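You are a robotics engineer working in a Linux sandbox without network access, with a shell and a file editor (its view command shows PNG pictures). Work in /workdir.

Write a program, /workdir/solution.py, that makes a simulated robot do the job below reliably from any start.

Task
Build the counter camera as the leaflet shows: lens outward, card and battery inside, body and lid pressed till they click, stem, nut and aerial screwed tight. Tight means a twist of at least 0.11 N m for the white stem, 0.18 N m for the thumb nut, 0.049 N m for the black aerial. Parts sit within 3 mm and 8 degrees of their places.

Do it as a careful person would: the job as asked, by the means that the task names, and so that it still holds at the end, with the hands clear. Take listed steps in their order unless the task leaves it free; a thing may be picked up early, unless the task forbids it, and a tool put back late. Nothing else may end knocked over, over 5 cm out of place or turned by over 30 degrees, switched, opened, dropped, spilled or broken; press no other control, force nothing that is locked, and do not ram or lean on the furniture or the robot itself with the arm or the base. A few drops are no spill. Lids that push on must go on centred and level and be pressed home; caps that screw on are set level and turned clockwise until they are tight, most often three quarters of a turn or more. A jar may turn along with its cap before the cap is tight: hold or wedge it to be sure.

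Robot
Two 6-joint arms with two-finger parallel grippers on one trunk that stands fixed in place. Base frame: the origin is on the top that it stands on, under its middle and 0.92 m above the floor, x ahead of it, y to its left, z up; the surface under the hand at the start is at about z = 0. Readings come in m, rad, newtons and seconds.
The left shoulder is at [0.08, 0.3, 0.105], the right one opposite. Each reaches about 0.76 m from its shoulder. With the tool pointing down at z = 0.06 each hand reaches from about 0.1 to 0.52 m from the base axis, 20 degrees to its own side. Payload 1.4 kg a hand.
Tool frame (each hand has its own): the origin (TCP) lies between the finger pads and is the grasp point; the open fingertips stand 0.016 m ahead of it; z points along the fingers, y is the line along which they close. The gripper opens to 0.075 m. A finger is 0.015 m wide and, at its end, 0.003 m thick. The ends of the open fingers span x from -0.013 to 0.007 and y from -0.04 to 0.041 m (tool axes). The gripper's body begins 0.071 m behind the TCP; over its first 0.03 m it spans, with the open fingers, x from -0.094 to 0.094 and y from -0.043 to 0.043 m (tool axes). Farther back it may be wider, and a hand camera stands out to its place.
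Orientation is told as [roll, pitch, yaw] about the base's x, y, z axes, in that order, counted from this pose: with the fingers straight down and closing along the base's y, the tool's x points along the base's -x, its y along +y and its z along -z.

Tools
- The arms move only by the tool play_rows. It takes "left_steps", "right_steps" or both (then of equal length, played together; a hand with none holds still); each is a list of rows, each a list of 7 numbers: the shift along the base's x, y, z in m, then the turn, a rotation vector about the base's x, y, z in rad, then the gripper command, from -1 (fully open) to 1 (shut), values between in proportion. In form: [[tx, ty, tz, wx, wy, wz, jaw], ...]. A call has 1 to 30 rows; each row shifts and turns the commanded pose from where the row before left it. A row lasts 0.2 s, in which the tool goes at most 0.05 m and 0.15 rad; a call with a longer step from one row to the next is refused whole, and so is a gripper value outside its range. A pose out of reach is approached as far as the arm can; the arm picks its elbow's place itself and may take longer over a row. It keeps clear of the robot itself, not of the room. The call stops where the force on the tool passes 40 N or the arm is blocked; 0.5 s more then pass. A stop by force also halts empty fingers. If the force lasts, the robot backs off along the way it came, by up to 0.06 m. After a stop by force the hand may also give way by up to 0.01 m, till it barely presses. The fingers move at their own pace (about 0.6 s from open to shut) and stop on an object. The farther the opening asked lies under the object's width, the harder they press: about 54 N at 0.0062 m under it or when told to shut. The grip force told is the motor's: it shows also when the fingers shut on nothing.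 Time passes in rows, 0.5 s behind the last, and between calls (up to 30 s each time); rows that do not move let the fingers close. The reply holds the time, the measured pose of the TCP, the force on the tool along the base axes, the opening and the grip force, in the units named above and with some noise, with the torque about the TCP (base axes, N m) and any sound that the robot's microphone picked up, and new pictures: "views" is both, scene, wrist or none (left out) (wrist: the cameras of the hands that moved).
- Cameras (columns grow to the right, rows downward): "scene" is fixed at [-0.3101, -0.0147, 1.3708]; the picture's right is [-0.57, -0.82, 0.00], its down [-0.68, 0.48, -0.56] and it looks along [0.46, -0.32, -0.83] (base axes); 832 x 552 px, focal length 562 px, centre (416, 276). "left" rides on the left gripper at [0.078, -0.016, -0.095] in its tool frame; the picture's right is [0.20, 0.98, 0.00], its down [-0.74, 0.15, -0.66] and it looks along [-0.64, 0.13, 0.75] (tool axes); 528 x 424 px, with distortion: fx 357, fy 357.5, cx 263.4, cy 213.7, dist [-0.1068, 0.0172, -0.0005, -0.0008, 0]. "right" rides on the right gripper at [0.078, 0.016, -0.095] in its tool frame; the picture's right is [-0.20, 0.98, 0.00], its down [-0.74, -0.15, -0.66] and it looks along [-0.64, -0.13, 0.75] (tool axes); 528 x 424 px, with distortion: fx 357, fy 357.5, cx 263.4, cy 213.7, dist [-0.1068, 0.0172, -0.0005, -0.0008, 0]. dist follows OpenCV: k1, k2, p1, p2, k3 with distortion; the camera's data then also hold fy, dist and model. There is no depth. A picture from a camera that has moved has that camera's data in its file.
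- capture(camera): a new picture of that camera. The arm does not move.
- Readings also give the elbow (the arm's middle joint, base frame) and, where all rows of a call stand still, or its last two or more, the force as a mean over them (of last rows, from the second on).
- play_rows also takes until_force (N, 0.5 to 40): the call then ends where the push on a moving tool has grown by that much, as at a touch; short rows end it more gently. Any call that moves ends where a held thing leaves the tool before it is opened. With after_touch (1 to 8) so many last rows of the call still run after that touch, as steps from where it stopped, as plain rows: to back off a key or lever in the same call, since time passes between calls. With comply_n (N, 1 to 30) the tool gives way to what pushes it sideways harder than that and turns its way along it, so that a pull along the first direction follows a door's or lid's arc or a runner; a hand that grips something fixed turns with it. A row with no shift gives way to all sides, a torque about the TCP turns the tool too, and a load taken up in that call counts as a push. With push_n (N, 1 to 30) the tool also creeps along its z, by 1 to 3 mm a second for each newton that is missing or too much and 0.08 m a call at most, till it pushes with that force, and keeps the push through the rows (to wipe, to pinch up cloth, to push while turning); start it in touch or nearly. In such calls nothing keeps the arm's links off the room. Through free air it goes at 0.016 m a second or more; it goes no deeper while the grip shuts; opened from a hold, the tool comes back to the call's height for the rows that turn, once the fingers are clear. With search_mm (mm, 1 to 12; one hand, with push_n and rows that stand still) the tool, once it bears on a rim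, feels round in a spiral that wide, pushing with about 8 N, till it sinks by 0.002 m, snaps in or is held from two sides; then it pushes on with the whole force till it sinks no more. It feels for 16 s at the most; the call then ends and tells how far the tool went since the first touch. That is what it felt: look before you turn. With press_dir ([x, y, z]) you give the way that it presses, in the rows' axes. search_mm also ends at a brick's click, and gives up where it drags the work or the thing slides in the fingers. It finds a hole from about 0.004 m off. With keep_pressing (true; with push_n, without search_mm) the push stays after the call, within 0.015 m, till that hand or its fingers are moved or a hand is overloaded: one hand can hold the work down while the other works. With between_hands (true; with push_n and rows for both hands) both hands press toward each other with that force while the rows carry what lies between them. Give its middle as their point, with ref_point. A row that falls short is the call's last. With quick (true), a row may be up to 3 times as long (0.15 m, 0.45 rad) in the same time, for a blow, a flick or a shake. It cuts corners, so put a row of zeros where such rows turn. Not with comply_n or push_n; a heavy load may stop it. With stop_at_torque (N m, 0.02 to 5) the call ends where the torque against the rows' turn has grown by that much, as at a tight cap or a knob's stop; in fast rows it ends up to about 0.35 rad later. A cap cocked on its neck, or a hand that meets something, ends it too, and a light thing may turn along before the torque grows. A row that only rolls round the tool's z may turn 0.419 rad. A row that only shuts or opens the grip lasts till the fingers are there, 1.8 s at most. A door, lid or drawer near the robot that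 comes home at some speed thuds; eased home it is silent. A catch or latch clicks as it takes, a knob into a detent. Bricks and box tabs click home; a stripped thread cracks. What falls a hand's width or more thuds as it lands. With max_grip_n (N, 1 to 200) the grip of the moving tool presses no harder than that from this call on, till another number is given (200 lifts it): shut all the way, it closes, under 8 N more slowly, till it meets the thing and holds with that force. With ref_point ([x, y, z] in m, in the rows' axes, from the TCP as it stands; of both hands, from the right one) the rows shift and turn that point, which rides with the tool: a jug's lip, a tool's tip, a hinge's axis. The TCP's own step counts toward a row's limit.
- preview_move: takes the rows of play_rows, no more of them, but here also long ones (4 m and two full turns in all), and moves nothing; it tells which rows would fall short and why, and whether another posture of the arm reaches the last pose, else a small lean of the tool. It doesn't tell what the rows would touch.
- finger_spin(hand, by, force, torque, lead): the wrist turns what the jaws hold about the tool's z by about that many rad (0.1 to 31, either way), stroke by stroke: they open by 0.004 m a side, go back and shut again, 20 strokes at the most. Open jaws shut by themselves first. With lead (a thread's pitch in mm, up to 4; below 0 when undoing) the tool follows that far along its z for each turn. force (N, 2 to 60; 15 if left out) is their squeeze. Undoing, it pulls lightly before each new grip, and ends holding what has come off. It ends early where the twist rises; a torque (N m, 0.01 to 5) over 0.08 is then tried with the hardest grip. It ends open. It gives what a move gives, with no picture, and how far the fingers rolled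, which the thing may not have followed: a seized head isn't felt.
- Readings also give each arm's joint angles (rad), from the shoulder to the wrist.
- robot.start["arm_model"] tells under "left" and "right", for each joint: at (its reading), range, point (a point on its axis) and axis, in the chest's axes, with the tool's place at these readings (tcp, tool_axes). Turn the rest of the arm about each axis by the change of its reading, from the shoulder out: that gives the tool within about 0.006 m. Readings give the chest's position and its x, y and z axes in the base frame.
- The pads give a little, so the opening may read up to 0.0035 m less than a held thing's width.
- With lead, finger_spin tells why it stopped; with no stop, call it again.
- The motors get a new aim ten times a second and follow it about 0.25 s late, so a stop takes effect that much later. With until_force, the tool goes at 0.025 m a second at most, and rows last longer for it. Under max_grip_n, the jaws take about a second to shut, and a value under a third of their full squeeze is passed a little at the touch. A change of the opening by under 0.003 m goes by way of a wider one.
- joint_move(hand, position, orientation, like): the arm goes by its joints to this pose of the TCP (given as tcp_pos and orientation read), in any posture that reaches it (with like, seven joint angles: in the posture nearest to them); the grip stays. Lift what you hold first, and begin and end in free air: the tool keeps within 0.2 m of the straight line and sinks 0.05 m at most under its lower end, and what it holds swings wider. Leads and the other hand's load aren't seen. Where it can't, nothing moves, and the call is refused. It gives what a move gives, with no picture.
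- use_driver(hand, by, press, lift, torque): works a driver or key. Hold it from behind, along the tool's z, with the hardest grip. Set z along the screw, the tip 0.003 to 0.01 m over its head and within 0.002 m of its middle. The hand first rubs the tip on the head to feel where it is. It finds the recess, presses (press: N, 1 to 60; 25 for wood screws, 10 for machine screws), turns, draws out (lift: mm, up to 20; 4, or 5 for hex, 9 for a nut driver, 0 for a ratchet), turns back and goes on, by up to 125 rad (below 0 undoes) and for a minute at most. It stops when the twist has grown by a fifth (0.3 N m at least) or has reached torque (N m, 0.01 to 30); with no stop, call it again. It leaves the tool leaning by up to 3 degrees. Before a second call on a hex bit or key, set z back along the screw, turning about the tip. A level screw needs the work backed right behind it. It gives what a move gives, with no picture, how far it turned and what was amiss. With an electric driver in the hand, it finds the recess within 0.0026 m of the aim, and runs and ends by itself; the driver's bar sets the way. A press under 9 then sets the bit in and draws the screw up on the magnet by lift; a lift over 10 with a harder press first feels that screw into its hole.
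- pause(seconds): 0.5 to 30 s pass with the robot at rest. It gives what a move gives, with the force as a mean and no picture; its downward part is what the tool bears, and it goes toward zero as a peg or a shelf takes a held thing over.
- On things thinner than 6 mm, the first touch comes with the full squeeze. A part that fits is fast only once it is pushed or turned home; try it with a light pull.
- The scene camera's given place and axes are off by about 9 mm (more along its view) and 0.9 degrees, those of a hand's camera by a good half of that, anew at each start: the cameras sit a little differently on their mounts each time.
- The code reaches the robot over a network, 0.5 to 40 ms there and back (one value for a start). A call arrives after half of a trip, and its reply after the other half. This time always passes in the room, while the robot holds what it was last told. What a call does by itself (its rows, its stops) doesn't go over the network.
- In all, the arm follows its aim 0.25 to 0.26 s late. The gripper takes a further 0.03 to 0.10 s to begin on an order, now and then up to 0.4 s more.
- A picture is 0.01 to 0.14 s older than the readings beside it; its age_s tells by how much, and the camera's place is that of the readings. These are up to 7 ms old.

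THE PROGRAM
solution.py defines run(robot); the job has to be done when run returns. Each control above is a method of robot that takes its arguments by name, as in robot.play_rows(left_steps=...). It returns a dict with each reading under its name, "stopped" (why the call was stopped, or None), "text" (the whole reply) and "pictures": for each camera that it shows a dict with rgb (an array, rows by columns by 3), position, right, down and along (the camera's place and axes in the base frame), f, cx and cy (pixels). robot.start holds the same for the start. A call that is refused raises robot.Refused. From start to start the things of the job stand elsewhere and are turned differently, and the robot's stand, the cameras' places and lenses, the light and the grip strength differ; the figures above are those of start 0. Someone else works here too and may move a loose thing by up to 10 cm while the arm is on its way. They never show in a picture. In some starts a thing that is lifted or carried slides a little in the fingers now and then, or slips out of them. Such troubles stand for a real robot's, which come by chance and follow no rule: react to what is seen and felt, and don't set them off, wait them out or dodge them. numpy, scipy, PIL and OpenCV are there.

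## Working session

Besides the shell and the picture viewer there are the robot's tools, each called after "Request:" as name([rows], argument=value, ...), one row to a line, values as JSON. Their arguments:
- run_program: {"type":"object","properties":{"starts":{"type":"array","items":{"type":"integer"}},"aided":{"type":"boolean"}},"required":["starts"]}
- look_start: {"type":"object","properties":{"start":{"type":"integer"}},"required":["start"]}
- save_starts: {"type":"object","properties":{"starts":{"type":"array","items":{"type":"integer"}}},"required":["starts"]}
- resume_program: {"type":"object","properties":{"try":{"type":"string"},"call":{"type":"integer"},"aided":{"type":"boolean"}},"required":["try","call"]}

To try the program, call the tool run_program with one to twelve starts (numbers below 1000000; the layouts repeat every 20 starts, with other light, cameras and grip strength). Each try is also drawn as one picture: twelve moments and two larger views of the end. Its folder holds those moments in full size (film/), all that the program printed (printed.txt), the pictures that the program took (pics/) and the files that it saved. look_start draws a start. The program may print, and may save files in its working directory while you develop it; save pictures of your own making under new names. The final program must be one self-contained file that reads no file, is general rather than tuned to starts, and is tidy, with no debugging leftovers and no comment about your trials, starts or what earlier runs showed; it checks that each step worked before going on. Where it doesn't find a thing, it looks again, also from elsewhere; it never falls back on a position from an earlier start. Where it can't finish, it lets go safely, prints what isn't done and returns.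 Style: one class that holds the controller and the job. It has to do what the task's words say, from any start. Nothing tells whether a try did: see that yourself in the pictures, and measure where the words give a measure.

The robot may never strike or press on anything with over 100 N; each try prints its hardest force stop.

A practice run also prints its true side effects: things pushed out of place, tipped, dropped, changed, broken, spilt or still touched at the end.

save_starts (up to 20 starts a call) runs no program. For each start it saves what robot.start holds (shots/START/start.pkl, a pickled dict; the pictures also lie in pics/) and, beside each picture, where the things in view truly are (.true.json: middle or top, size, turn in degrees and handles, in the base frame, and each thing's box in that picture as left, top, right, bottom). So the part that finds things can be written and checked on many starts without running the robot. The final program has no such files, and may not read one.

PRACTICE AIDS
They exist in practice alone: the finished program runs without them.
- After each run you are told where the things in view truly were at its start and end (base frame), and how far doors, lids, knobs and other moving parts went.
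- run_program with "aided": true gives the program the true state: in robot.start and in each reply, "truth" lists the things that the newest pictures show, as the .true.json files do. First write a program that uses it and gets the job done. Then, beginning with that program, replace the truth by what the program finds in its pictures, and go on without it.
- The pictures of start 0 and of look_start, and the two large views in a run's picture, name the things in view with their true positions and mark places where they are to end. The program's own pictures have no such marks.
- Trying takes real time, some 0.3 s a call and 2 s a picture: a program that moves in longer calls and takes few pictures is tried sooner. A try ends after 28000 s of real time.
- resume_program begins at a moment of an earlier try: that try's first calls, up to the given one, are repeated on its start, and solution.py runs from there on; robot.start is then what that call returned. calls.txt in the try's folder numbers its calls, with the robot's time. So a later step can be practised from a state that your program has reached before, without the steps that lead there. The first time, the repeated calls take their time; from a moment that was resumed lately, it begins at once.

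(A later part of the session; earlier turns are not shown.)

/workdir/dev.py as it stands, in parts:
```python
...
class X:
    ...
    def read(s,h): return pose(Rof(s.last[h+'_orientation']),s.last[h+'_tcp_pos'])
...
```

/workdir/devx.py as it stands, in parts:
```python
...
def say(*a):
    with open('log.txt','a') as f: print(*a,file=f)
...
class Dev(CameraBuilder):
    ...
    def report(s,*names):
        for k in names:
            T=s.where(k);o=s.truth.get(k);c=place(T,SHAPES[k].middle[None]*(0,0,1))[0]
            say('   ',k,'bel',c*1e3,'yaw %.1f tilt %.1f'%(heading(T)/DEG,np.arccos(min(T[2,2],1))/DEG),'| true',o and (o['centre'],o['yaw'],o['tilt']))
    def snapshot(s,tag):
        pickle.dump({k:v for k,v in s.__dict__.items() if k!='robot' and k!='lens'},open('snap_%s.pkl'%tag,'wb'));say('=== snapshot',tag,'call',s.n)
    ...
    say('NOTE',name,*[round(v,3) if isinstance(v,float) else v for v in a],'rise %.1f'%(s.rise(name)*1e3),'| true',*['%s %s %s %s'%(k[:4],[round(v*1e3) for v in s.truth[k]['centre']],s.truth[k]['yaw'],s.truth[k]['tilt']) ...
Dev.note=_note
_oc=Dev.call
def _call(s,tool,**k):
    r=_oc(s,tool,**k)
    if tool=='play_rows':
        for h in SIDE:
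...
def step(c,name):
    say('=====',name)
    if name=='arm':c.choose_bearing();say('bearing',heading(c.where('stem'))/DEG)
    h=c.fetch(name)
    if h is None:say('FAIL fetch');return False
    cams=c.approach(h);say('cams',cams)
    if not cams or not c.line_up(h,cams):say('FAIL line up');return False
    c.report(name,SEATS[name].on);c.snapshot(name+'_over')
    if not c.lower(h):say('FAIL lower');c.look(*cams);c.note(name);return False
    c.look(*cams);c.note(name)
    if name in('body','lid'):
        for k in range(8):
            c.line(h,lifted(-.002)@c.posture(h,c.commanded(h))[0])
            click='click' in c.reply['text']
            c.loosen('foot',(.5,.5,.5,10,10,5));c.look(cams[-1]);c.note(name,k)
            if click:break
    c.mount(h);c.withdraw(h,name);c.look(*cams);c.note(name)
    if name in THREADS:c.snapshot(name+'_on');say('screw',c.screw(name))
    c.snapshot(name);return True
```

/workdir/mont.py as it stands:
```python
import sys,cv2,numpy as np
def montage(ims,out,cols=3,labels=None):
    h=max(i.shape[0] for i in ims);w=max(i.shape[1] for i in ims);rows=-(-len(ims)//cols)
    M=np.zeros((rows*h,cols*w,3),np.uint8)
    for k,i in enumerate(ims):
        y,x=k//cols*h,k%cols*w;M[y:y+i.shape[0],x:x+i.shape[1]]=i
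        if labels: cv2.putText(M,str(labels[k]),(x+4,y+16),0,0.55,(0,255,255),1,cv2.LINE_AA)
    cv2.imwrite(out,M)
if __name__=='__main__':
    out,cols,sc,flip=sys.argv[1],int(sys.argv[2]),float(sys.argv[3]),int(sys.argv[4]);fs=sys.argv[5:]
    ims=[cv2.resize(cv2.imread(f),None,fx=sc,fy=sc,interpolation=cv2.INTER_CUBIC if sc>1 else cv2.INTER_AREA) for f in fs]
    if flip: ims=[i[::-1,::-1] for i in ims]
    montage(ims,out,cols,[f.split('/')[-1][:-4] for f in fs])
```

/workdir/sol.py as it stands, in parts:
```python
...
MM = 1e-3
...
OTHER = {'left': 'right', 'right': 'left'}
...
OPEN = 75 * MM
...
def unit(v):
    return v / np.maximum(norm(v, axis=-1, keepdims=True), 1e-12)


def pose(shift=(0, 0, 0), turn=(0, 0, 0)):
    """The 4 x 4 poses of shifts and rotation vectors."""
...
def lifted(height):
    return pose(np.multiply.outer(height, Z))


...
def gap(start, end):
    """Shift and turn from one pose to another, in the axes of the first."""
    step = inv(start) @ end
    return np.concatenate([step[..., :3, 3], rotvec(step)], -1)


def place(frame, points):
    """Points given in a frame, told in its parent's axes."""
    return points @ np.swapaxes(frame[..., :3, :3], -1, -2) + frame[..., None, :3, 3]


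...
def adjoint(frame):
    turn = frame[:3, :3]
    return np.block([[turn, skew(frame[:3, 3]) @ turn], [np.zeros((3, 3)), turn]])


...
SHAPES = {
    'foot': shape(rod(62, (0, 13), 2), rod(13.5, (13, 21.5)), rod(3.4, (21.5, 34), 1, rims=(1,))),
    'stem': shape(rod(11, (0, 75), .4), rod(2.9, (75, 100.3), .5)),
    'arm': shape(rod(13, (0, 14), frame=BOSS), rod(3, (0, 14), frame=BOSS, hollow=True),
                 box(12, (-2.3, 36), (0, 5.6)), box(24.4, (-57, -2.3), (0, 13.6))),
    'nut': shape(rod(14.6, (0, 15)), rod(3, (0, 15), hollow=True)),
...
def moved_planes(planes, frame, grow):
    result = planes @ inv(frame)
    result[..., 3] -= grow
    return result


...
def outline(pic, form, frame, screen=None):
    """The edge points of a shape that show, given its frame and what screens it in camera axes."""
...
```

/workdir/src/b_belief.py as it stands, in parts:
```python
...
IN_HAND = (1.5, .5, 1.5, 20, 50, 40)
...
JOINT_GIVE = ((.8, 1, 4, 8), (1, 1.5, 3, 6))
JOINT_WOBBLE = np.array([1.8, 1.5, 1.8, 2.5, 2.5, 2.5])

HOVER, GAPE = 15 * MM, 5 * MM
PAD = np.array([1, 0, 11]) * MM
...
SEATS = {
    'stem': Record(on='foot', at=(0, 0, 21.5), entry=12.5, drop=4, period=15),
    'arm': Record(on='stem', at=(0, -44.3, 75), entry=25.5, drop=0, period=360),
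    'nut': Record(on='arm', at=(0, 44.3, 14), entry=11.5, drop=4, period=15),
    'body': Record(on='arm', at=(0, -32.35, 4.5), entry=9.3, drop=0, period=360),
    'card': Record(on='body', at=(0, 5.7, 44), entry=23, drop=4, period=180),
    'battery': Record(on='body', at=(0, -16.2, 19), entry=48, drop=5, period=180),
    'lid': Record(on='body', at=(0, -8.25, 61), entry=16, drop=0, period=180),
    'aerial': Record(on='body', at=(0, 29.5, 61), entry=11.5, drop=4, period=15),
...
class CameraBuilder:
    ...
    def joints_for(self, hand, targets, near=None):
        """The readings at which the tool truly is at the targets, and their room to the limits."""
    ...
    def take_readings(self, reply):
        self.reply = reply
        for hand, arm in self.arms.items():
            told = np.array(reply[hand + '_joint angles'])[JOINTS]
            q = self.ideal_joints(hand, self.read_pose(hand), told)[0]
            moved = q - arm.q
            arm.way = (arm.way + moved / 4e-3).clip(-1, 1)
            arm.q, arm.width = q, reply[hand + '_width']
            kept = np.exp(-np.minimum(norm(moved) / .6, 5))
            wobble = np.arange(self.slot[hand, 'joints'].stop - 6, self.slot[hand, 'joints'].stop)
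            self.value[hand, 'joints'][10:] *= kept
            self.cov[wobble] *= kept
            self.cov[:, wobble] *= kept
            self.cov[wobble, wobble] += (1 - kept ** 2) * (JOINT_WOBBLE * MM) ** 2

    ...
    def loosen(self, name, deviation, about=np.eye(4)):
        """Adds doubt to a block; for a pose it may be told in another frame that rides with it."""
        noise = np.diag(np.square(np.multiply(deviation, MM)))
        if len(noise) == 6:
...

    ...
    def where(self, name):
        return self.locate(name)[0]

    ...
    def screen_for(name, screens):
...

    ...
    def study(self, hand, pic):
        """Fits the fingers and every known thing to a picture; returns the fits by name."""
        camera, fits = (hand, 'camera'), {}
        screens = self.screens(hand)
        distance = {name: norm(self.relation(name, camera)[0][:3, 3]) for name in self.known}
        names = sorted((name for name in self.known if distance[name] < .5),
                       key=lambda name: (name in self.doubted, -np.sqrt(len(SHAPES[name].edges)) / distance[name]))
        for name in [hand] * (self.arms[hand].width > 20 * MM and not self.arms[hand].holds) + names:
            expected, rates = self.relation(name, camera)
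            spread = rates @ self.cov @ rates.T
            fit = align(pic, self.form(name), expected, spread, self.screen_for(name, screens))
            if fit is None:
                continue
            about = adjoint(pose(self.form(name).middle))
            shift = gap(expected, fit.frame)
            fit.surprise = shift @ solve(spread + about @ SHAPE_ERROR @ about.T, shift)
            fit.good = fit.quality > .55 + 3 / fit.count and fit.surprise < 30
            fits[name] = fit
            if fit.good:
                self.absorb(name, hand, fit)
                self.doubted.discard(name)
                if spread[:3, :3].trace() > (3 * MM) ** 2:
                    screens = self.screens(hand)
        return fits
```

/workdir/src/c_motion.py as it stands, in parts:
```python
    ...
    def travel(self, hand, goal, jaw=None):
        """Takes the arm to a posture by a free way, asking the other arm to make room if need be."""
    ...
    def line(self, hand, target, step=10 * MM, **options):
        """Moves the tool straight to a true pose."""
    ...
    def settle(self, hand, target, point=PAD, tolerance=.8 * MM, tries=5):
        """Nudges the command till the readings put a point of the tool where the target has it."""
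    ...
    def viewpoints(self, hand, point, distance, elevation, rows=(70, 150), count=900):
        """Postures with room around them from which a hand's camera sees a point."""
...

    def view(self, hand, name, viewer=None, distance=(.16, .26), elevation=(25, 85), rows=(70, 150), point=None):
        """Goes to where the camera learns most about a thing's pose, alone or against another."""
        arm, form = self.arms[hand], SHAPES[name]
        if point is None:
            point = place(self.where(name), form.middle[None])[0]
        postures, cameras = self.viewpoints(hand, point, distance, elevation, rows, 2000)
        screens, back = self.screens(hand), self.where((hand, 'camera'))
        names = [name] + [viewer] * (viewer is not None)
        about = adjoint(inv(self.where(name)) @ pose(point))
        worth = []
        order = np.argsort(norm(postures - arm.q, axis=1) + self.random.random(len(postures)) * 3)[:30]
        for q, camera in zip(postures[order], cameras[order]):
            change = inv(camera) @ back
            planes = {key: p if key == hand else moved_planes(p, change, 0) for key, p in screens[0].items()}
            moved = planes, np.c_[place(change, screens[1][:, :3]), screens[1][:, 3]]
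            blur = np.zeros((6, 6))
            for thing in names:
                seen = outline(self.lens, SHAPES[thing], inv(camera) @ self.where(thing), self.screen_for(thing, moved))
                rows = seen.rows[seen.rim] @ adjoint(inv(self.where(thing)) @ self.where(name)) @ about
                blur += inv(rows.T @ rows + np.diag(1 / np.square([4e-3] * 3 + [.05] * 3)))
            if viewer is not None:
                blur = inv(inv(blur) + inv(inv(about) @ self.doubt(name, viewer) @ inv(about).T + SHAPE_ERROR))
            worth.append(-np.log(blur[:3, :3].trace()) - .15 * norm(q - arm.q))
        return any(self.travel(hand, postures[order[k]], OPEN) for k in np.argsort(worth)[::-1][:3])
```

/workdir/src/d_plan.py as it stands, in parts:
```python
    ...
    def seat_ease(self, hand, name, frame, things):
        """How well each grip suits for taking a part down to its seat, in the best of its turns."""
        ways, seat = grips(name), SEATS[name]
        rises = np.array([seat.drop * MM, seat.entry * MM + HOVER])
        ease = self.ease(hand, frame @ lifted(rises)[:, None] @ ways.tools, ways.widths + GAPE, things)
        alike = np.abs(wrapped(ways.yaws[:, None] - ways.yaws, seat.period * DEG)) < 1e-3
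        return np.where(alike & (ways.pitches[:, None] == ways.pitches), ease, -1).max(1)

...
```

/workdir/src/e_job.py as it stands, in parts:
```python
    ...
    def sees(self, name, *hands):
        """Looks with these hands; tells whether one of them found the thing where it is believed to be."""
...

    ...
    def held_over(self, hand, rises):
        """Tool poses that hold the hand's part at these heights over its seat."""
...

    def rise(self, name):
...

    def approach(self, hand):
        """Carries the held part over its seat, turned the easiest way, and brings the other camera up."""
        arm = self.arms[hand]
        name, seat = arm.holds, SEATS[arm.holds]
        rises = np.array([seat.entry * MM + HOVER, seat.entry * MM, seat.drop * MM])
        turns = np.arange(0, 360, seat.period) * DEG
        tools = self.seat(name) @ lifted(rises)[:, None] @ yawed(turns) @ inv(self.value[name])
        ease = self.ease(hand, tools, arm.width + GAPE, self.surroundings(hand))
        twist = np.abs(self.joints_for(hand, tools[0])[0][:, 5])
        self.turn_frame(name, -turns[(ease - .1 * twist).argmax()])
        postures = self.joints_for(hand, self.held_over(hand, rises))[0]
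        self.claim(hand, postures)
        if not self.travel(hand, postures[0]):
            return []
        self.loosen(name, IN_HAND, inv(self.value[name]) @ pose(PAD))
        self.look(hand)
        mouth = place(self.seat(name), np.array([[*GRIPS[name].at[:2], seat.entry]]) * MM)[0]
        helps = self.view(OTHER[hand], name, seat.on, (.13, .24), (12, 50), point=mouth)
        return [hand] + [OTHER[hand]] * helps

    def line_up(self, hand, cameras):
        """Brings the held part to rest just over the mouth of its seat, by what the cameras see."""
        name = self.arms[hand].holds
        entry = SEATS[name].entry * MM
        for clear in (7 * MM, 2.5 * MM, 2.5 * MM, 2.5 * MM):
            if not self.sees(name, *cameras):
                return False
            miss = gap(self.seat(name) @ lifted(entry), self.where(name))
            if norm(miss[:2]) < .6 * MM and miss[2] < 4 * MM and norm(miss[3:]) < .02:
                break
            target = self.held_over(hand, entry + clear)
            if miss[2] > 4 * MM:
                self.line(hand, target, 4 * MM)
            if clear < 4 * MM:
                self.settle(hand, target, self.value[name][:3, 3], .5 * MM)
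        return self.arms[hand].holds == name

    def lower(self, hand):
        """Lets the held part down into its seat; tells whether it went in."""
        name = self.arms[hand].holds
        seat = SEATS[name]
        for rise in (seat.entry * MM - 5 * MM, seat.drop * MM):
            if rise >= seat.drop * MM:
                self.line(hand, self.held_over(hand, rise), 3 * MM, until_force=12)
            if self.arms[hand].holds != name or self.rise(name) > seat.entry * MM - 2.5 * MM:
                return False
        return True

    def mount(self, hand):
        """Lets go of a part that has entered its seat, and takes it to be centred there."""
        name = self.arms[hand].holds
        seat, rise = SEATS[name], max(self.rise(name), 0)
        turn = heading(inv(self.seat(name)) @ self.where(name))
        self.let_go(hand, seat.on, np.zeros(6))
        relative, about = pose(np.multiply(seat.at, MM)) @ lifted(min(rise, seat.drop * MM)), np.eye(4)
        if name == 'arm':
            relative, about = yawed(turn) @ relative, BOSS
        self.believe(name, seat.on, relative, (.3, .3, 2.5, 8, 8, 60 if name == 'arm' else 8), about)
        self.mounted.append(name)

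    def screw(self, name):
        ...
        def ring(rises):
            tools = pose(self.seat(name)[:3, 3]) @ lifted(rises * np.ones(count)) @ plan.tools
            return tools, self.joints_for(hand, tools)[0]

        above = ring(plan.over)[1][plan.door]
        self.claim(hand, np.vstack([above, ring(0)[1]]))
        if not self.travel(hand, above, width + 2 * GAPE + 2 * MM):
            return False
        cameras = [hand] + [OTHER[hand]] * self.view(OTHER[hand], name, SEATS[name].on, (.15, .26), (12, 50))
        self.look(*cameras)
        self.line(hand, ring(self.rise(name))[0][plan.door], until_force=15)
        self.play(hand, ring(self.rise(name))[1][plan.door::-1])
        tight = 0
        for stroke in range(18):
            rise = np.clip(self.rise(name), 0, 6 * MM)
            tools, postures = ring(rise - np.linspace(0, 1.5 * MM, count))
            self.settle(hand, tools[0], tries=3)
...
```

View /workdir/runs/008_start12/ov_029_l.jpg

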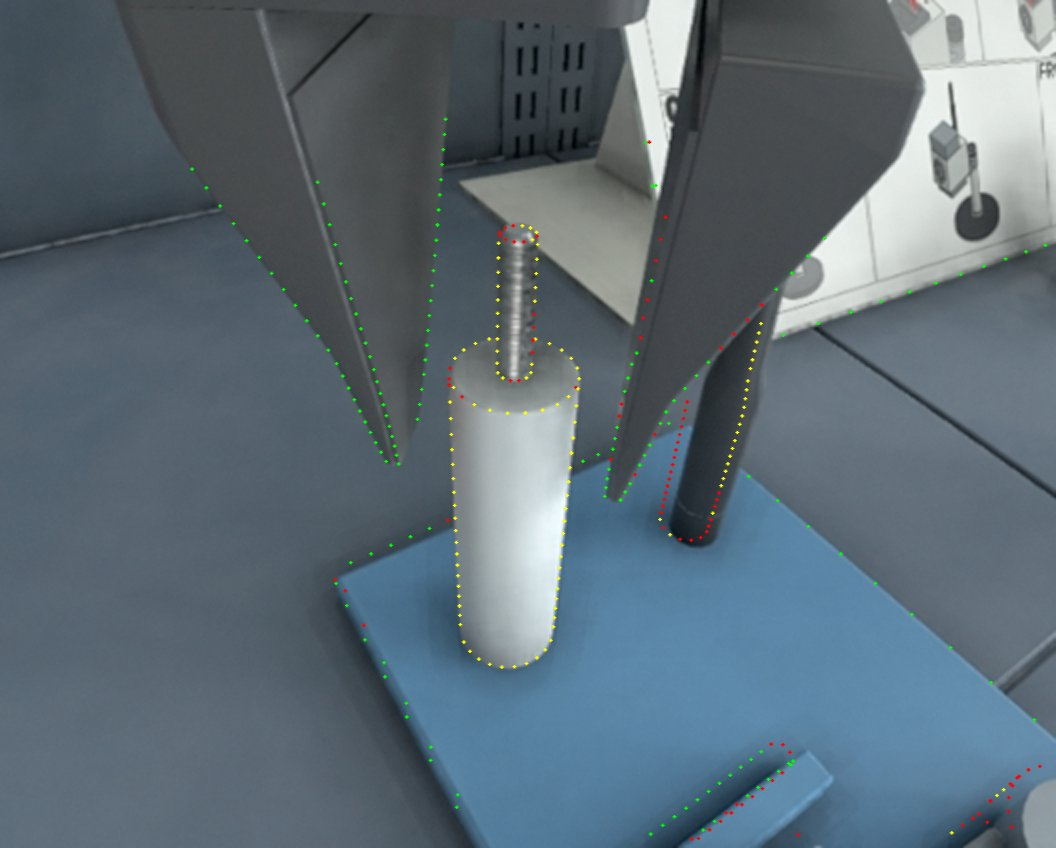

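```bash
cd /workdir; export OMP_NUM_THREADS=1; python3 - <<'E'
import re
p='src/b_belief.py';s=open(p).read()
s=s.replace("""            kept = np.exp(-np.minimum(norm(moved) / .6, 5))
""","""            kept = np.exp(-np.minimum(norm(moved) / .6 + (norm(moved) > MM) * np.array([.4, .05, .05, .1, .1, .1]), 5))
""").replace("self.cov[wobble] *= kept\n","self.cov[wobble] *= kept[:, None]\n")
s=s.replace("JOINT_WOBBLE = np.array([1.8,","JOINT_WOBBLE = np.array([2.4,")
s=s.replace("fit.surprise < 30","fit.surprise < 25 + 200 * max(fit.quality - .65, 0)")
s=s.replace("entry=16, drop=0","entry=6, drop=0")
for n,d in dict(stem=27,arm=40,nut=27,body=25,card=38,battery=63,lid=28,aerial=27).items():
    s=re.sub(r"('%s': Record\(on=.*?), entry="%n,r"\1, hover=%d, entry="%d,s)
open(p,'w').write(s)
p='src/d_plan.py';s=open(p).read()
s=s.replace("np.array([seat.drop * MM, seat.entry * MM + HOVER])","np.array([seat.drop, seat.hover]) * MM")
open(p,'w').write(s)
p='src/c_motion.py';s=open(p).read()
a=s.index("    def view(self")
s=s[:a]+'''    def view(self, hand, name, viewer, point):
        """Goes to where the camera learns most about a thing's pose against another, at a point."""
        arm = self.arms[hand]
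        postures, cameras = self.viewpoints(hand, point, (.13, .33), (8, 65), (40, 190), 4000)
        screens, back = self.screens(hand), self.where((hand, 'camera'))
        about = adjoint(inv(self.where(name)) @ pose(point))
        known = inv(adjoint(inv(self.where(name)) @ self.where((OTHER[hand], 'camera'))) @ ONE_VIEW
                    @ adjoint(inv(self.where(name)) @ self.where((OTHER[hand], 'camera'))).T)
        sight = cameras[:, :3, 3] - point
        crossing = norm(np.cross(unit(sight), unit(self.where((OTHER[hand], 'camera'))[:3, 3] - point)), axis=1)
        order = np.argsort(norm(sight, axis=1) / .1 - 2 * crossing + .3 * norm(postures - arm.q, axis=1))[:30]
        worth = []
        for q, camera in zip(postures[order], cameras[order]):
            change = inv(camera) @ back
            planes = {key: p if key == hand else moved_planes(p, change, 0) for key, p in screens[0].items()}
            moved = planes, np.c_[place(change, screens[1][:, :3]), screens[1][:, 3]]
            blur = np.zeros((6, 6))
            for thing in (name, viewer):
                seen = outline(self.lens, SHAPES[thing], inv(camera) @ self.where(thing), self.screen_for(thing, moved))
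                rows = seen.rows[seen.rim] @ adjoint(inv(self.where(thing)) @ self.where(name)) @ about
                blur += inv(rows.T @ rows + np.diag(1 / np.square([4e-3] * 3 + [.05] * 3)))
            own = unit(self.where((OTHER[hand], 'camera'))[:3, 3] - point) @ self.where(name)[:3, :3]
            worth.append(-np.log(own @ blur[:3, :3] @ own + .1 * blur[:3, :3].trace()) - .15 * norm(q - arm.q))
        return any(self.travel(hand, postures[order[k]], OPEN) for k in np.argsort(worth)[::-1][:3])
'''
a=s.index("        known = inv(adjoint");b=s.index("        sight = cameras")
s=s[:a]+s[b:]
open(p,'w').write(s)
p='src/e_job.py';s=open(p).read()
s=s.replace("np.array([seat.entry * MM + HOVER, seat.entry * MM, seat.drop * MM])","np.array([seat.hover, seat.entry, seat.drop]) * MM")
s=s.replace("self.view(OTHER[hand], name, seat.on, (.13, .24), (12, 50), point=mouth)","self.view(OTHER[hand], name, seat.on, mouth)")
s=s.replace("self.view(OTHER[hand], name, SEATS[name].on, (.15, .26), (12, 50))","self.view(OTHER[hand], name, SEATS[name].on, self.seat(name)[:3, 3])")
a=s.index("    def line_up");b=s.index("    def mount")
s=s[:a]+'''    def line_up(self, hand, cameras):
        """Brings the held part to rest just over the mouth of its seat, by what the cameras see."""
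        name = self.arms[hand].holds
        entry = SEATS[name].entry * MM
        for clear in (7 * MM, 3 * MM, 3 * MM):
            if self.arms[hand].holds != name or not self.sees(name, *cameras):
                return False
            miss = gap(self.seat(name) @ lifted(entry), self.where(name))
            if norm(miss[:2]) < .8 * MM and miss[2] < 5 * MM and norm(miss[3:]) < .025:
                break
            target = self.held_over(hand, entry + clear)
            if abs(miss[2] - clear) > 2 * MM:
                self.line(hand, target, 4 * MM)
            self.settle(hand, target, self.value[name][:3, 3], clear / 5, 3)
        return self.arms[hand].holds == name

    def feel_in(self, hand):
        """Bears lightly on the mouth of the seat and steers the part across it till it sinks in."""
        arm = self.arms[hand]
        name = arm.holds
        entry = SEATS[name].entry * MM
        for depth in np.array([3, 4, 5, 5, 5, 5]) * MM:
            self.line(hand, self.held_over(hand, entry - depth), 2 * MM)
            if arm.holds != name or self.rise(name) < entry - 3 * MM:
                return arm.holds == name
            level = self.joints_for(hand, self.held_over(hand, self.rise(name)), arm.q)[0]
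            arm.trim = (arm.trim + .9 * (level - arm.q)).clip(-.025, .025)
        return False

    def lower(self, hand, cameras):
        """Lets the held part down into its seat; tells whether it went in."""
        name = self.arms[hand].holds
        seat = SEATS[name]
        for _ in range(4):
            if not self.line_up(hand, cameras):
                return False
            if self.feel_in(hand):
                self.line(hand, self.held_over(hand, seat.drop * MM), 3 * MM, until_force=12)
                return self.arms[hand].holds == name
            self.arms[hand].trim = np.zeros(6)
            self.line(hand, self.held_over(hand, seat.entry * MM + 5 * MM))
            self.loosen(name, IN_HAND, inv(self.value[name]) @ pose(PAD))
            self.loosen('foot', (2, 2, 0, 0, 0, 20))
        return False

'''+s[b:]
open(p,'w').write(s)
p='devx.py';s=open(p).read()
s=s.replace("""    if not cams or not c.line_up(h,cams):say('FAIL line up');return False
    c.report(name,SEATS[name].on);c.snapshot(name+'_over')
    if not c.lower(h):""","""    c.cams=cams;c.snapshot(name+'_over')
    if not cams or not c.lower(h,cams):""")
s=s.replace("Dev.note=_note","""Dev.note=_note
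_of=Dev.feel_in
def _feel(s,h):
    n=s.arms[h].holds;s.report(n,SEATS[n].on);k=s.n;r=_of(s,h);say('feel',r,s.n-k);return r
Dev.feel_in=_feel""")
open(p,'w').write(s)
E
sh mk.sh; python3 fake.py 8; grep "FAKE\|FAIL\|cams\|Error\|line" /tmp/fk/log.txt | cut -c1-150
```

```text
cams ['left', 'right']
cams ['left', 'right']
cams ['left', 'right']
cams ['right', 'left']
cams ['right', 'left']
cams ['left', 'right']
cams ['right', 'left']
cams ['left', 'right']
```

Request:
run_program(starts=[12,8], aided=true)

```text
start 12: the program ran to its end; ended at 355 s after 306 calls; force stops 0; side effects: cam nut is still touched; picture: runs/009_start12/film.png
truly, at the start (base frame, m): round black foot middle [0.33, 0.012, 0.017], turned -70.0 degrees; grey arm middle [0.361, 0.221, 0.015], turned 174.0 degrees; red memory card middle [0.158, -0.07, 0.024], turned -90.0 degrees; white stem middle [0.46, 0.243, 0.059], turned -87.0 degrees; thumb nut middle [0.217, 0.156, 0.008], turned -98.0 degrees; white camera body middle [0.471, -0.118, 0.036], turned 97.0 degrees; grey lid middle [0.151, 0.081, 0.012], turned 180.0 degrees; black aerial middle [0.463, 0.183, 0.052], turned -87.0 degrees; blue parts board middle [0.376, 0.209, 0.01], turned -87.0 degrees; green tray middle [0.527, -0.387, 0.008], turned -90.0 degrees; small green bag middle [0.298, -0.47, 0.049], its own corners [[0.194, -0.388, 0.049], [0.184, -0.538, 0.049], [0.384, -0.551, 0.048], [0.394, -0.401, 0.048]], 100% lying open; small red bag middle [0.296, -0.467, 0.045], its own corners [[0.187, -0.392, 0.044], [0.186, -0.542, 0.045], [0.386, -0.542, 0.044], [0.387, -0.392, 0.044]], 100% lying open; small red bag middle [0.297, -0.469, 0.041], its own corners [[0.187, -0.394,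 0.041], [0.188, -0.544, 0.041], [0.388, -0.544, 0.04], [0.387, -0.394, 0.04]], 100% lying open; small blue bag middle [0.294, -0.468, 0.037], its own corners [[0.185, -0.394, 0.037], [0.185, -0.544, 0.036], [0.385, -0.543, 0.036], [0.385, -0.393, 0.036]], 100% lying open; small red bag middle [0.293, -0.465, 0.033], its own corners [[0.178, -0.399, 0.032], [0.189, -0.548, 0.032], [0.389, -0.533, 0.032], [0.377, -0.384, 0.032]], 100% lying open; small red bag middle [0.294, -0.481, 0.051], its own corners [[0.19, -0.398, 0.051], [0.179, -0.547, 0.051], [0.379, -0.562, 0.05], [0.389, -0.412, 0.051]], 100% lying open
truly, at the end (base frame, m): round black foot middle [0.33, 0.012, 0.017], turned -70.0 degrees; grey arm middle [0.316, 0.053, 0.101], turned -161.0 degrees; red memory card middle [0.158, -0.07, 0.024], turned -90.0 degrees; white stem middle [0.33, 0.012, 0.073], turned -100.0 degrees; thumb nut middle [0.329, 0.011, 0.133], turned -85.0 degrees; white camera body middle [0.471, -0.118, 0.036], turned 97.0 degrees; grey lid middle [0.151, 0.081, 0.012], turned 180.0 degrees; black aerial middle [0.463, 0.183, 0.052], turned -87.0 degrees; blue parts block middle [0.184, -0.07, 0.01], turned -90.0 degrees; blue parts board middle [0.376, 0.209, 0.01], turned -87.0 degrees; camera leaflet middle [0.624, -0.078, 0.133], turned -90.0 degrees; spares drawer middle [0.042, 0.09, -0.092], slid to 0.0 (shut 0.0, open 0.25)
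truly, parts that move: stationery drawer slides from 0 (shut) to 250 (open) mm: 0 at the start, 0 to 0 on the way, 0 at the end; spares drawer slides from 0 (shut) to 250 (open) mm: 0 at the start, 0 to 0 on the way, 0 at the end

start 8: the program ran to its end; ended at 318 s after 260 calls; force stops 0; side effects: cam arm is still touched; picture: runs/009_start8/film.png
truly, at the start (base frame, m): round black foot middle [0.195, 0.018, 0.017], turned -160.0 degrees; grey arm middle [0.371, 0.116, 0.013], turned 1.0 degrees; red memory card middle [0.229, -0.207, 0.024], turned -77.0 degrees; orange battery middle [0.345, -0.03, 0.029], turned 30.0 degrees; white stem middle [0.447, 0.229, 0.059], turned -85.0 degrees; thumb nut middle [0.528, 0.319, 0.008], turned -129.0 degrees; white camera body middle [0.456, -0.095, 0.036], turned -132.0 degrees; grey lid middle [0.328, -0.099, 0.012], turned -134.0 degrees; black aerial middle [0.452, 0.169, 0.052], turned -85.0 degrees; blue parts board middle [0.365, 0.192, 0.01], turned -85.0 degrees; green tray middle [0.527, -0.387, 0.008], turned -90.0 degrees; blue parts block middle [0.254, -0.201, 0.01], turned -77.0 degrees; small green bag middle [0.298, -0.47, 0.049], its own corners [[0.194, -0.388, 0.049], [0.184, -0.538, 0.049], [0.384, -0.551, 0.048], [0.394, -0.401, 0.048]], 100% lying open; small red bag middle [0.296, -0.467, 0.045], its own corners [[0.187, -0.392, 0.044], [0.186, -0.542, 0.045], [0.386, -0.542, 0.044], [0.387, -0.392, 0.044]], 100% lying open; small red bag middle [0.297, -0.469, 0.041], its own corners [[0.187, -0.394, 0.041], [0.188, -0.544, 0.041], [0.388, -0.544, 0.04], [0.387, -0.394, 0.04]], 100% lying open; small blue bag middle [0.294, -0.468, 0.037], its own corners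 [[0.185, -0.394, 0.037], [0.185, -0.544, 0.036], [0.385, -0.543, 0.036], [0.385, -0.393, 0.036]], 100% lying open
truly, at the end (base frame, m): round black foot middle [0.195, 0.018, 0.017], turned -160.0 degrees; grey arm middle [0.219, -0.021, 0.135], turned 33.0 degrees; red memory card middle [0.229, -0.207, 0.024], turned -77.0 degrees; orange battery middle [0.345, -0.03, 0.029], turned 30.0 degrees; white stem middle [0.195, 0.018, 0.073], turned -145.0 degrees; thumb nut middle [0.528, 0.319, 0.008], turned -129.0 degrees; white camera body middle [0.456, -0.095, 0.036], turned -132.0 degrees; grey lid middle [0.328, -0.099, 0.012], turned -134.0 degrees; black aerial middle [0.452, 0.169, 0.052], turned -85.0 degrees; blue parts block middle [0.254, -0.201, 0.01], turned -77.0 degrees; blue parts board middle [0.365, 0.192, 0.01], turned -85.0 degrees; spares drawer middle [0.042, 0.09, -0.092], slid to 0.0 (shut 0.0, open 0.25); stationery drawer middle [0.042, -0.365, -0.092], slid to 0.0 (shut 0.0, open 0.25); small red bag middle [0.296, -0.467, 0.045], its own corners [[0.187, -0.392, 0.044], [0.186, -0.542, 0.045], [0.386, -0.542, 0.044], [0.387, -0.392, 0.044]], 100% lying open; small green bag middle [0.298, -0.47, 0.049], its own corners [[0.194, -0.388, 0.049], [0.184, -0.538, 0.049], [0.384, -0.551, 0.048], [0.394, -0.401, 0.048]], 100% lying open; small red bag middle [0.293, -0.465, 0.033], its own corners [[0.178, -0.399, 0.032], [0.189, -0.548, 0.032], [0.389, -0.533, 0.032], [0.377, -0.384, 0.032]], 100% lying open
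truly, parts that move: stationery drawer slides from 0 (shut) to 250 (open) mm: 0 at the start, 0 to 0 on the way, 0 at the end; spares drawer slides from 0 (shut) to 250 (open) mm: 0 at the start, 0 to 0 on the way, 0 at the end
```

```bash
cd /workdir; for s in 12 8; do echo "--- $s"; grep -v "^#\|snapshot" runs/009_start$s/log.txt | cut -c1-150 | head -110; done
```

```text
--- 12
missing set()
===== stem
cams ['left', 'right']
    stem bel [329.2  11.6  87.6] yaw -70.2 tilt 0.2 | true ([0.33, 0.011, 0.089], -101.0, 0)
    foot bel [329.7  11.8  16.9] yaw -70.0 tilt 0.2 | true ([0.33, 0.012, 0.017], -70.0, 0)
feel True 5
NOTE stem rise 8.8 | true stem [331, 11, 82] -100.0 0 foot [330, 12, 17] -70.0 0
NOTE stem rise 4.0 | true stem [330, 12, 76] -100.0 0 foot [330, 12, 17] -70.0 0
NOTE stem 0 9 -0.01 rise 4.1 | true stem [330, 12, 76] 125.0 0 foot [330, 12, 17] -70.0 0
NOTE stem 1 9 0.03 rise 3.6 | true stem [330, 12, 76] -9.0 0 foot [330, 12, 17] -70.0 0
NOTE stem 2 9 0.01 rise 3.3 | true stem [330, 12, 75] -144.0 0 foot [330, 12, 17] -70.0 0
NOTE stem 3 9 0.01 rise 2.8 | true stem [330, 12, 75] 81.0 0 foot [330, 12, 17] -70.0 0
NOTE stem 4 9 -0.04 rise 2.4 | true stem [330, 12, 74] -53.0 0 foot [330, 12, 17] -70.0 0
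NOTE stem 5 9 -0.02 rise 2.1 | true stem [330, 12, 74] 173.0 0 foot [330, 12, 17] -70.0 0
NOTE stem 6 9 0.01 rise 1.4 | true stem [330, 12, 73] 38.0 0 foot [330, 12, 17] -70.0 0
NOTE stem 7 9 0.09 rise 1.0 | true stem [330, 12, 73] -93.0 0 foot [330, 12, 17] -70.0 0
NOTE stem 8 0 -0.07 rise 1.0 | true stem [330, 12, 73] -93.0 0 foot [330, 12, 17] -70.0 0
NOTE stem 9 0 -0.08 rise 1.0 | true stem [330, 12, 73] -94.0 0 foot [330, 12, 17] -70.0 0
NOTE stem 10 0 -0.13 rise 1.0 | true stem [330, 12, 73] -95.0 0 foot [330, 12, 17] -70.0 0
NOTE stem 11 0 -0.1 rise 1.0 | true stem [330, 12, 73] -97.0 0 foot [330, 12, 17] -70.0 0
NOTE stem 12 0 -0.08 rise 1.0 | true stem [330, 12, 73] -98.0 0 foot [330, 12, 17] -70.0 0
NOTE stem 13 0 -0.06 rise 1.0 | true stem [330, 12, 73] -97.0 0 foot [330, 12, 17] -70.0 0
NOTE stem 14 0 -0.04 rise 1.0 | true stem [330, 12, 73] -98.0 0 foot [330, 12, 17] -70.0 0
NOTE stem 15 0 -0.07 rise 1.0 | true stem [330, 12, 73] -99.0 0 foot [330, 12, 17] -70.0 0
NOTE stem 16 0 -0.05 rise 1.1 | true stem [330, 12, 73] -100.0 0 foot [330, 12, 17] -70.0 0
NOTE stem 17 0 -0.1 rise 1.0 | true stem [330, 12, 73] -100.0 0 foot [330, 12, 17] -70.0 0
screw False
===== arm
bearing -160.00227451799873
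cams ['left', 'right']
    arm bel [314.8  54.  132.2] yaw -159.5 tilt 0.5 | true ([0.315, 0.054, 0.132], -160.0, 0)
    stem bel [330.1  11.9  72.1] yaw -159.6 tilt 0.4 | true ([0.33, 0.012, 0.073], -100.0, 0)
feel False 6
    arm bel [315.6  53.6 131.9] yaw -160.5 tilt 0.4 | true ([0.316, 0.053, 0.132], -161.0, 0)
    stem bel [330.1  11.6  72.2] yaw -160.5 tilt 0.4 | true ([0.33, 0.012, 0.073], -100.0, 0)
feel True 1
NOTE arm rise 0.2 | true arm [316, 53, 104] -161.0 0 foot [330, 12, 17] -70.0 0
NOTE arm rise 0.0 | true arm [316, 53, 101] -161.0 6 foot [330, 12, 17] -70.0 0
===== nut
cams ['left', 'right']
    nut bel [330.8  11.4 133.5] yaw -161.3 tilt 0.2 | true ([0.329, 0.013, 0.135], -85.0, 1)
    arm bel [315.7  53.6 103.9] yaw -161.3 tilt 0.3 | true ([0.316, 0.053, 0.101], -161.0, 6)
feel False 6
FAIL lower
NOTE nut rise 17.9 | true nut [329, 11, 133] -85.0 3 arm [316, 53, 101] -161.0 6 foot [330, 12, 17] -70.0 0
--- 8
missing set()
===== stem
cams ['left', 'right']
    stem bel [193.3  19.2  86.6] yaw -160.0 tilt 0.5 | true ([0.194, 0.019, 0.081], -151.0, 3)
    foot bel [194.6  17.7  17.1] yaw -160.0 tilt 0.1 | true ([0.195, 0.018, 0.017], -160.0, 0)
feel False 6
    stem bel [194.8  17.6  86.3] yaw -159.9 tilt 0.3 | true ([0.195, 0.018, 0.086], -151.0, 0)
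    foot bel [195.   17.7  17.1] yaw -160.0 tilt 0.1 | true ([0.195, 0.018, 0.017], -160.0, 0)
feel True 3
NOTE stem rise 4.7 | true stem [195, 18, 76] -151.0 0 foot [195, 18, 17] -160.0 0
NOTE stem rise 4.5 | true stem [195, 18, 76] -151.0 0 foot [195, 18, 17] -160.0 0
NOTE stem 0 9 0.03 rise 4.0 | true stem [195, 18, 76] 75.0 0 foot [195, 18, 17] -160.0 0
NOTE stem 1 9 0.01 rise 3.5 | true stem [195, 18, 76] -60.0 0 foot [195, 18, 17] -160.0 0
NOTE stem 2 9 0.03 rise 3.0 | true stem [195, 18, 75] 166.0 0 foot [195, 18, 17] -160.0 0
NOTE stem 3 9 0.06 rise 2.5 | true stem [195, 18, 75] 32.0 0 foot [195, 18, 17] -160.0 0
NOTE stem 4 9 0.04 rise 2.1 | true stem [195, 18, 74] -102.0 0 foot [195, 18, 17] -160.0 0
NOTE stem 5 9 0.02 rise 1.7 | true stem [195, 18, 74] 123.0 0 foot [195, 18, 17] -160.0 0
NOTE stem 6 9 0.03 rise 1.2 | true stem [195, 18, 73] -10.0 0 foot [195, 18, 17] -160.0 0
NOTE stem 7 9 0.1 rise 0.8 | true stem [195, 18, 73] -143.0 0 foot [195, 18, 17] -160.0 0
NOTE stem 8 0 -0.05 rise 0.8 | true stem [195, 18, 73] -145.0 0 foot [195, 18, 17] -160.0 0
NOTE stem 9 0 -0.08 rise 0.7 | true stem [195, 18, 73] -146.0 0 foot [195, 18, 17] -160.0 0
NOTE stem 10 0 -0.02 rise 0.7 | true stem [195, 18, 73] -145.0 0 foot [195, 18, 17] -160.0 0
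NOTE stem 11 0 -0.08 rise 0.7 | true stem [195, 18, 73] -146.0 0 foot [195, 18, 17] -160.0 0
NOTE stem 12 0 -0.06 rise 0.8 | true stem [195, 18, 73] -148.0 0 foot [195, 18, 17] -160.0 0
NOTE stem 13 0 -0.04 rise 0.7 | true stem [195, 18, 73] -149.0 0 foot [195, 18, 17] -160.0 0
NOTE stem 14 0 -0.07 rise 0.8 | true stem [195, 18, 73] -147.0 0 foot [195, 18, 17] -160.0 0
NOTE stem 15 0 -0.06 rise 0.7 | true stem [195, 18, 73] -145.0 0 foot [195, 18, 17] -160.0 0
NOTE stem 16 0 -0.06 rise 0.7 | true stem [195, 18, 73] -145.0 0 foot [195, 18, 17] -160.0 0
NOTE stem 17 0 -0.05 rise 0.8 | true stem [195, 18, 73] -145.0 0 foot [195, 18, 17] -160.0 0
screw False
===== arm
bearing 20.000002468215555
cams ['left', 'right']
FAIL lower
NOTE arm rise 31.1 | true arm [219, -21, 135] 33.0 4 foot [195, 18, 17] -160.0 0
```

```bash
cd /workdir; f=runs/009_start12/log.txt; awk '/NOTE stem 6 /,/NOTE stem 9 /' $f | grep -v look | cut -c1-200; echo; sed -n '/===== arm/,$p' $f | cut -c1-170 | sed -n '8,200p' | grep -v "^    " | tail -n 52
```

```text
NOTE stem 6 9 0.01 rise 1.4 | true stem [330, 12, 73] 38.0 0 foot [330, 12, 17] -70.0 0
#122 t179 play_r l n1 [329.4  12.9  80.2] F[-0. -0. -0.] M-0.03 w32.1 g0  
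#123 t180 play_r l n1 [329.7  12.1  82.9] F[ 0. -1. -0.] M0.03 w32.1 g0  
#124 t182 play_r l n1 [330.5  12.5  83.1] F[ 2. -2. -1.] M0.01 w21.2 g14 {'max_grip_n': 14} 
#125 t186 play_r l n18 [331.2  12.6  82.8] F[ 1. -4.  1.] M0.21 w21.3 g14  
#126 t187 pause {'seconds': 0.5} 
#127 t188 play_r l n1 [330.7  12.2  82.5] F[-1. -1. -0.] M0.00 w32.1 g0  
#128 t192 play_r l n19 [328.7   9.7  84. ] F[-1.  0. -2.] M-0.03 w32.1 g0  
NOTE stem 7 9 0.09 rise 1.0 | true stem [330, 12, 73] -93.0 0 foot [330, 12, 17] -70.0 0
#131 t194 play_r l n1 [331.5  11.7  83.5] F[ 1. -2.  1.] M0.00 w32.1 g0  
#132 t194 play_r l n1 [329.7  13.8  83.5] F[-2.  2. -2.] M0.01 w32.1 g0  
#133 t195 play_r l n1 [330.9  12.4  81.2] F[-1.  1. -1.] M0.00 w32.1 g0  
#134 t197 play_r l n1 [331.   12.5  82.4] F[-1.  1.  1.] M0.02 w21.0 g14 {'max_grip_n': 14} 
#135 t198 play_r l n18 [330.9  12.2  82.4] F[1. 0. 1.] M-0.15 w21.0 g13 {'stop_at_torque': 0.088} stopped in row 2 (left hand): the torque grew by the amount asked; the commanded pose is now the measu
#136 t199 pause {'seconds': 0.5} 
#137 t199 play_r l n1 [330.9  12.2  82.4] F[ 1. -1. -0.] M-0.05 w32.0 g0  
#138 t200 play_r l n1 [330.4  12.   82.1] F[ 3. -4.  1.] M0.01 w32.0 g0  
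NOTE stem 8 0 -0.07 rise 1.0 | true stem [330, 12, 73] -93.0 0 foot [330, 12, 17] -70.0 0
#141 t202 play_r l n1 [329.9  12.5  81.7] F[1. 0. 0.] M0.01 w21.0 g14 {'max_grip_n': 14} 
#142 t203 play_r l n18 [330.2  12.9  81.8] F[ 0. -0.  1.] M-0.14 w21.0 g14 {'stop_at_torque': 0.088} stopped in row 2 (left hand): the torque grew by the amount asked; the commanded pose is now the me
#143 t204 pause {'seconds': 0.5} 
#144 t205 play_r l n1 [330.4  12.1  81.5] F[-0.  1.  1.] M0.01 w32.1 g0  
#145 t206 play_r l n1 [330.3  11.2  81.7] F[-0. -0.  1.] M-0.02 w32.1 g0  
NOTE stem 9 0 -0.08 rise 1.0 | true stem [330, 12, 73] -94.0 0 foot [330, 12, 17] -70.0 0

#263 t315 play_r l n1 [331.9   9.7 107.1] F[ 1. -1. -0.] M0.03 w30.1 g0  
#264 t316 play_r l n3 [331.8   9.7 131.7] F[-1.  2. -2.] M-0.02 w30.1 g0  
#265   look l left:92/91/0 arm:96/70/37! body:160/74/0 foot:23/87/1 stem:42/87/3 leaf:13/84/7
#266   look r righ:107/88/0 body:33/36/1! arm:153/84/94! foot:95/79/0 boar:140/54/3! stem:55/94/0 aeri:64/84/0
NOTE arm rise 0.0 | true arm [316, 53, 101] -161.0 6 foot [330, 12, 17] -70.0 0
=== snapshot arm call 266
===== nut
#267 t321 play_r l n11 [213.2 157.8  39.1] F[-1. -0.  1.] M0.00 w45.0 g0  
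#268   look l left:91/94/0 boar:60/65/5 lid:81/88/33 nut:56/73/7 body:18/82/2 foot:79/57/2! bloc:69/97/7 stem:39/79/1 card:30/77/0 batt:32/93/5
#269 t322 play_r l n1 [214.9 157.2  37.1] F[-1. -0.  1.] M-0.02 w45.0 g0  
#270 t324 play_r l n3 [217.7 157.1  10.9] F[-0.  1.  2.] M-0.01 w45.0 g0 {'until_force': 15} 
#271   look l left:91/89/0 boar:37/67/9 nut:55/69/1 lid:54/84/6 body:19/79/1 foot:80/55/1! bloc:50/94/2 stem:24/70/1 card:32/81/6 batt:25/82/1
#272 t325 play_r l n1 [218.1 155.6   9.4] F[-1.  1.  1.] M0.03 w45.0 g0  
#273 t326 play_r l n1 [217.2 156.2   7.8] F[-1.  0.  1.] M0.02 w28.2 g27 {'max_grip_n': 30} 
#274 t327 play_r l n3 [215.7 156.5  35.1] F[ 0. -0. -1.] M0.03 w28.2 g28  
#275 t331 play_r l n10 [327.8  12.3 146.5] F[-1. -0. -1.] M-0.05 w28.2 g28  
#276   look l arm:89/62/46! body:61/55/3! nut:35/70/0 foot:23/95/1 bloc:12/70/0! stem:37/91/4 leaf:22/77/1
#277 t337 play_r r n18 [239.4 -23.4 181.2] F[2. 1. 2.] M0.08 w75.0 g0  
cams ['left', 'right']
=== snapshot nut_over call 277
#278   look l arm:90/72/94! body:61/58/1! nut:35/79/0 foot:23/95/0 bloc:10/76/0! stem:38/90/2 leaf:22/77/0
#279   look r righ:107/84/0 arm:155/86/76! body:209/81/0 foot:16/93/0 boar:120/50/11! nut:27/44/9! stem:47/84/3 aeri:40/79/3
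#280 t339 play_r l n3 [326.8  12.  135.1] F[ 1. -1.  1.] M-0.02 w28.2 g28  
#281 t340 play_r l n1 [329.1  13.9 137.3] F[ 1. -1.  0.] M-0.01 w28.2 g27  
#282   look l arm:94/60/50! body:64/60/0 nut:35/65/0 foot:21/100/1 bloc:11/100/1 stem:31/93/7 leaf:18/94/0
#283   look r righ:107/86/0 arm:153/86/92! body:209/80/0 foot:16/93/2 boar:123/58/7 stem:48/83/1 nut:27/63/7! aeri:40/76/0
#284 t341 play_r l n1 [329.3  13.5 134.3] F[ 2. -3.  2.] M-0.01 w28.2 g27  
#285 t342 play_r l n1 [329.3  13.8 133.7] F[ 2. -1.  1.] M-0.02 w28.2 g28  
#286 t343 play_r l n1 [329.3  13.7 133.7] F[-1.  2. -2.] M0.04 w28.2 g27  
#287 t343 play_r l n1 [329.5  13.4 134.3] F[-1.  2.  0.] M0.02 w28.2 g27  
#288   look l arm:91/58/16! body:68/61/0 nut:35/64/0 foot:22/86/2 stem:30/93/0 bloc:13/92/1 leaf:19/73/0
#289   look r righ:107/85/0 arm:153/87/99! body:209/79/0 foot:16/75/1 boar:123/58/1 stem:40/88/0 nut:24/42/14! aeri:40/77/0
#290 t345 play_r l n1 [329.   12.3 135.1] F[-0.  0. -0.] M0.01 w28.2 g28  
#291 t346 play_r l n1 [329.4  12.5 134.8] F[ 0. -0.  0.] M-0.02 w28.2 g28  
#292 t346 play_r l n1 [329.7  12.5 134.4] F[ 2. -2.  2.] M0.00 w28.2 g28  
#293 t348 play_r l n4 [329.5  12.7 129.9] F[ 0. -1.  2.] M0.01 w28.2 g27  
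#294 t349 play_r l n1 [329.4  12.7 130.1] F[ 1. -2.  4.] M0.03 w28.2 g27  
#295 t349 play_r l n1 [329.4  12.6 129.5] F[-3.  3. -1.] M-0.02 w28.2 g28  
#296 t350 play_r l n1 [329.2  12.5 129.8] F[-0.  1.  0.] M-0.02 w28.2 g28  
#297 t351 play_r l n1 [329.2  12.  129.6] F[-1.  1. -0.] M0.02 w28.2 g27  
#298 t352 play_r l n1 [329.5  12.3 129.7] F[-0.  0.  1.] M0.00 w28.2 g28  
feel False 6
#299 t352 play_r l n2 [327.7  13.6 134.4] F[-1.  1. -1.] M-0.05 w28.2 g28  
#300   look l arm:90/68/47! body:78/69/0 nut:35/59/0! foot:24/90/0 bloc:15/80/0 stem:28/92/9 leaf:19/84/0
#301   look r righ:107/83/0 arm:154/90/94! body:209/78/0 foot:16/93/4 boar:125/62/6 stem:40/84/0 nut:17/72/10 aeri:40/72/0
#302 t354 play_r l n1 [328.8  10.7 132.9] F[ 3. -3.  1.] M-0.02 w28.2 g27  
#303   look l arm:97/54/44! body:58/72/1 nut:36/60/2! foot:21/95/2 stem:29/93/2 leaf:20/75/0
#304   look r righ:107/85/0 arm:153/87/97! body:209/80/0 foot:16/81/3 boar:125/58/1 stem:39/84/0 nut:18/61/3! aeri:40/75/0
FAIL lower
#305   look l arm:95/52/46! body:58/67/0 nut:36/52/3! foot:20/90/1 stem:29/89/1 leaf:19/78/0
#306   look r righ:107/84/0 arm:153/88/97! body:209/80/0 foot:16/75/1 boar:125/58/1 stem:39/84/0 nut:17/70/5! aeri:40/75/0
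NOTE nut rise 17.9 | true nut [329, 11, 133] -85.0 3 arm [316, 53, 101] -161.0 6 foot [330, 12, 17] -70.0 0
```

```bash
cd /workdir; sed -n '/===== arm/,$p' runs/009_start8/log.txt | cut -c1-170; ls runs/009_start8/ov* | tail -n 8;  ls runs/009_start12/ov* | tail -n 14 | xargs -n1 basename | tr '\n' ' '
```

```text
===== arm
bearing 20.000002468215555
#242 t300 play_r l n22 [370.9 158.6  50. ] F[0. 0. 1.] M0.01 w41.8 g0  
#243   look l left:101/94/0 boar:76/56/9! arm:127/91/3 aeri:55/94/0 foot:58/60/0 stem:36/100/1 batt:71/97/12 lid:39/79/1 bloc:52/89/0
#244 t302 play_r l n1 [369.8 159.3  48.6] F[-1. -0. -0.] M0.05 w41.8 g0  
#245 t303 play_r l n3 [369.3 160.7  24.3] F[ 3. -2.  0.] M0.03 w41.8 g0 {'until_force': 15} 
#246   look l left:101/98/0 boar:88/45/13! arm:120/94/5 aeri:34/91/1 foot:49/62/0 stem:22/100/0 batt:45/100/5 lid:39/90/0
#247 t304 play_r l n1 [369.9 159.7  21.4] F[-1. -0.  1.] M-0.03 w41.8 g0  
#248 t306 play_r l n1 [369.9 159.5  19.5] F[-0.  1.  0.] M0.01 w23.4 g32 {'max_grip_n': 40} 
#249 t308 play_r l n3 [369.8 159.2  43.1] F[ 0. -1. -1.] M-0.01 w23.4 g32  
#250 t311 play_r l n12 [198.3  17.1 143.8] F[-1.  1. -2.] M0.01 w23.4 g32  
#251   look l arm:64/67/5 foot:28/96/0 body:257/91/1 stem:85/88/1 lid:76/90/0 batt:71/93/0
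#252 t315 play_r r n8 [ 161.4 -103.3  170.2] F[ 1. -0. -0.] M-0.01 w74.9 g0  
cams ['left', 'right']
=== snapshot arm_over call 252
#253   look l arm:64/67/0 foot:29/93/0 body:257/90/1 stem:86/88/1 lid:76/85/0 batt:71/95/0
#254   look r righ:103/86/0 arm:125/30/3! bloc:14/100/0 foot:111/87/0 stem:98/94/0 batt:26/91/0
#255 t316 play_r l n2 [193.4  17.8 138.9] F[-1. -0.  0.] M-0.03 w23.4 g32  
#256 t317 play_r l n1 [194.5  17.2 138.2] F[ 0. -1.  0.] M-0.01 w23.4 g32  
#257   look l arm:64/58/4! foot:36/91/0 body:302/81/2 stem:79/94/1 lid:81/79/0 batt:71/96/0
#258   look r righ:103/88/0 arm:126/32/13! bloc:14/100/0 foot:111/86/0 stem:91/94/0 batt:27/94/0
FAIL lower
#259   look l arm:64/60/2 foot:36/91/0 body:302/82/0 stem:79/91/0 lid:81/75/0 batt:71/97/0
#260   look r righ:103/89/0 arm:126/28/11! bloc:14/100/0 foot:111/88/0 stem:90/95/0 batt:28/90/0
NOTE arm rise 31.1 | true arm [219, -21, 135] 33.0 4 foot [195, 18, 17] -160.0 0
runs/009_start8/ov_246_l.jpg
runs/009_start8/ov_251_l.jpg
runs/009_start8/ov_253_l.jpg
runs/009_start8/ov_254_r.jpg
runs/009_start8/ov_257_l.jpg
runs/009_start8/ov_258_r.jpg
runs/009_start8/ov_259_l.jpg
runs/009_start8/ov_260_r.jpg
ov_271_l.jpg ov_276_l.jpg ov_278_l.jpg ov_279_r.jpg ov_282_l.jpg ov_283_r.jpg ov_288_l.jpg ov_289_r.jpg ov_300_l.jpg ov_301_r.jpg ov_303_l.jpg ov_304_r.jpg ov_305_l.jpg ov_306_r.jpg 
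```

```bash
cd /workdir; python3 mont.py /tmp/m.png 2 0.7 0 runs/009_start12/ov_279_r.jpg runs/009_start12/ov_288_l.jpg runs/009_start8/ov_254_r.jpg runs/009_start8/ov_253_l.jpg
```

```text
(no output)
```

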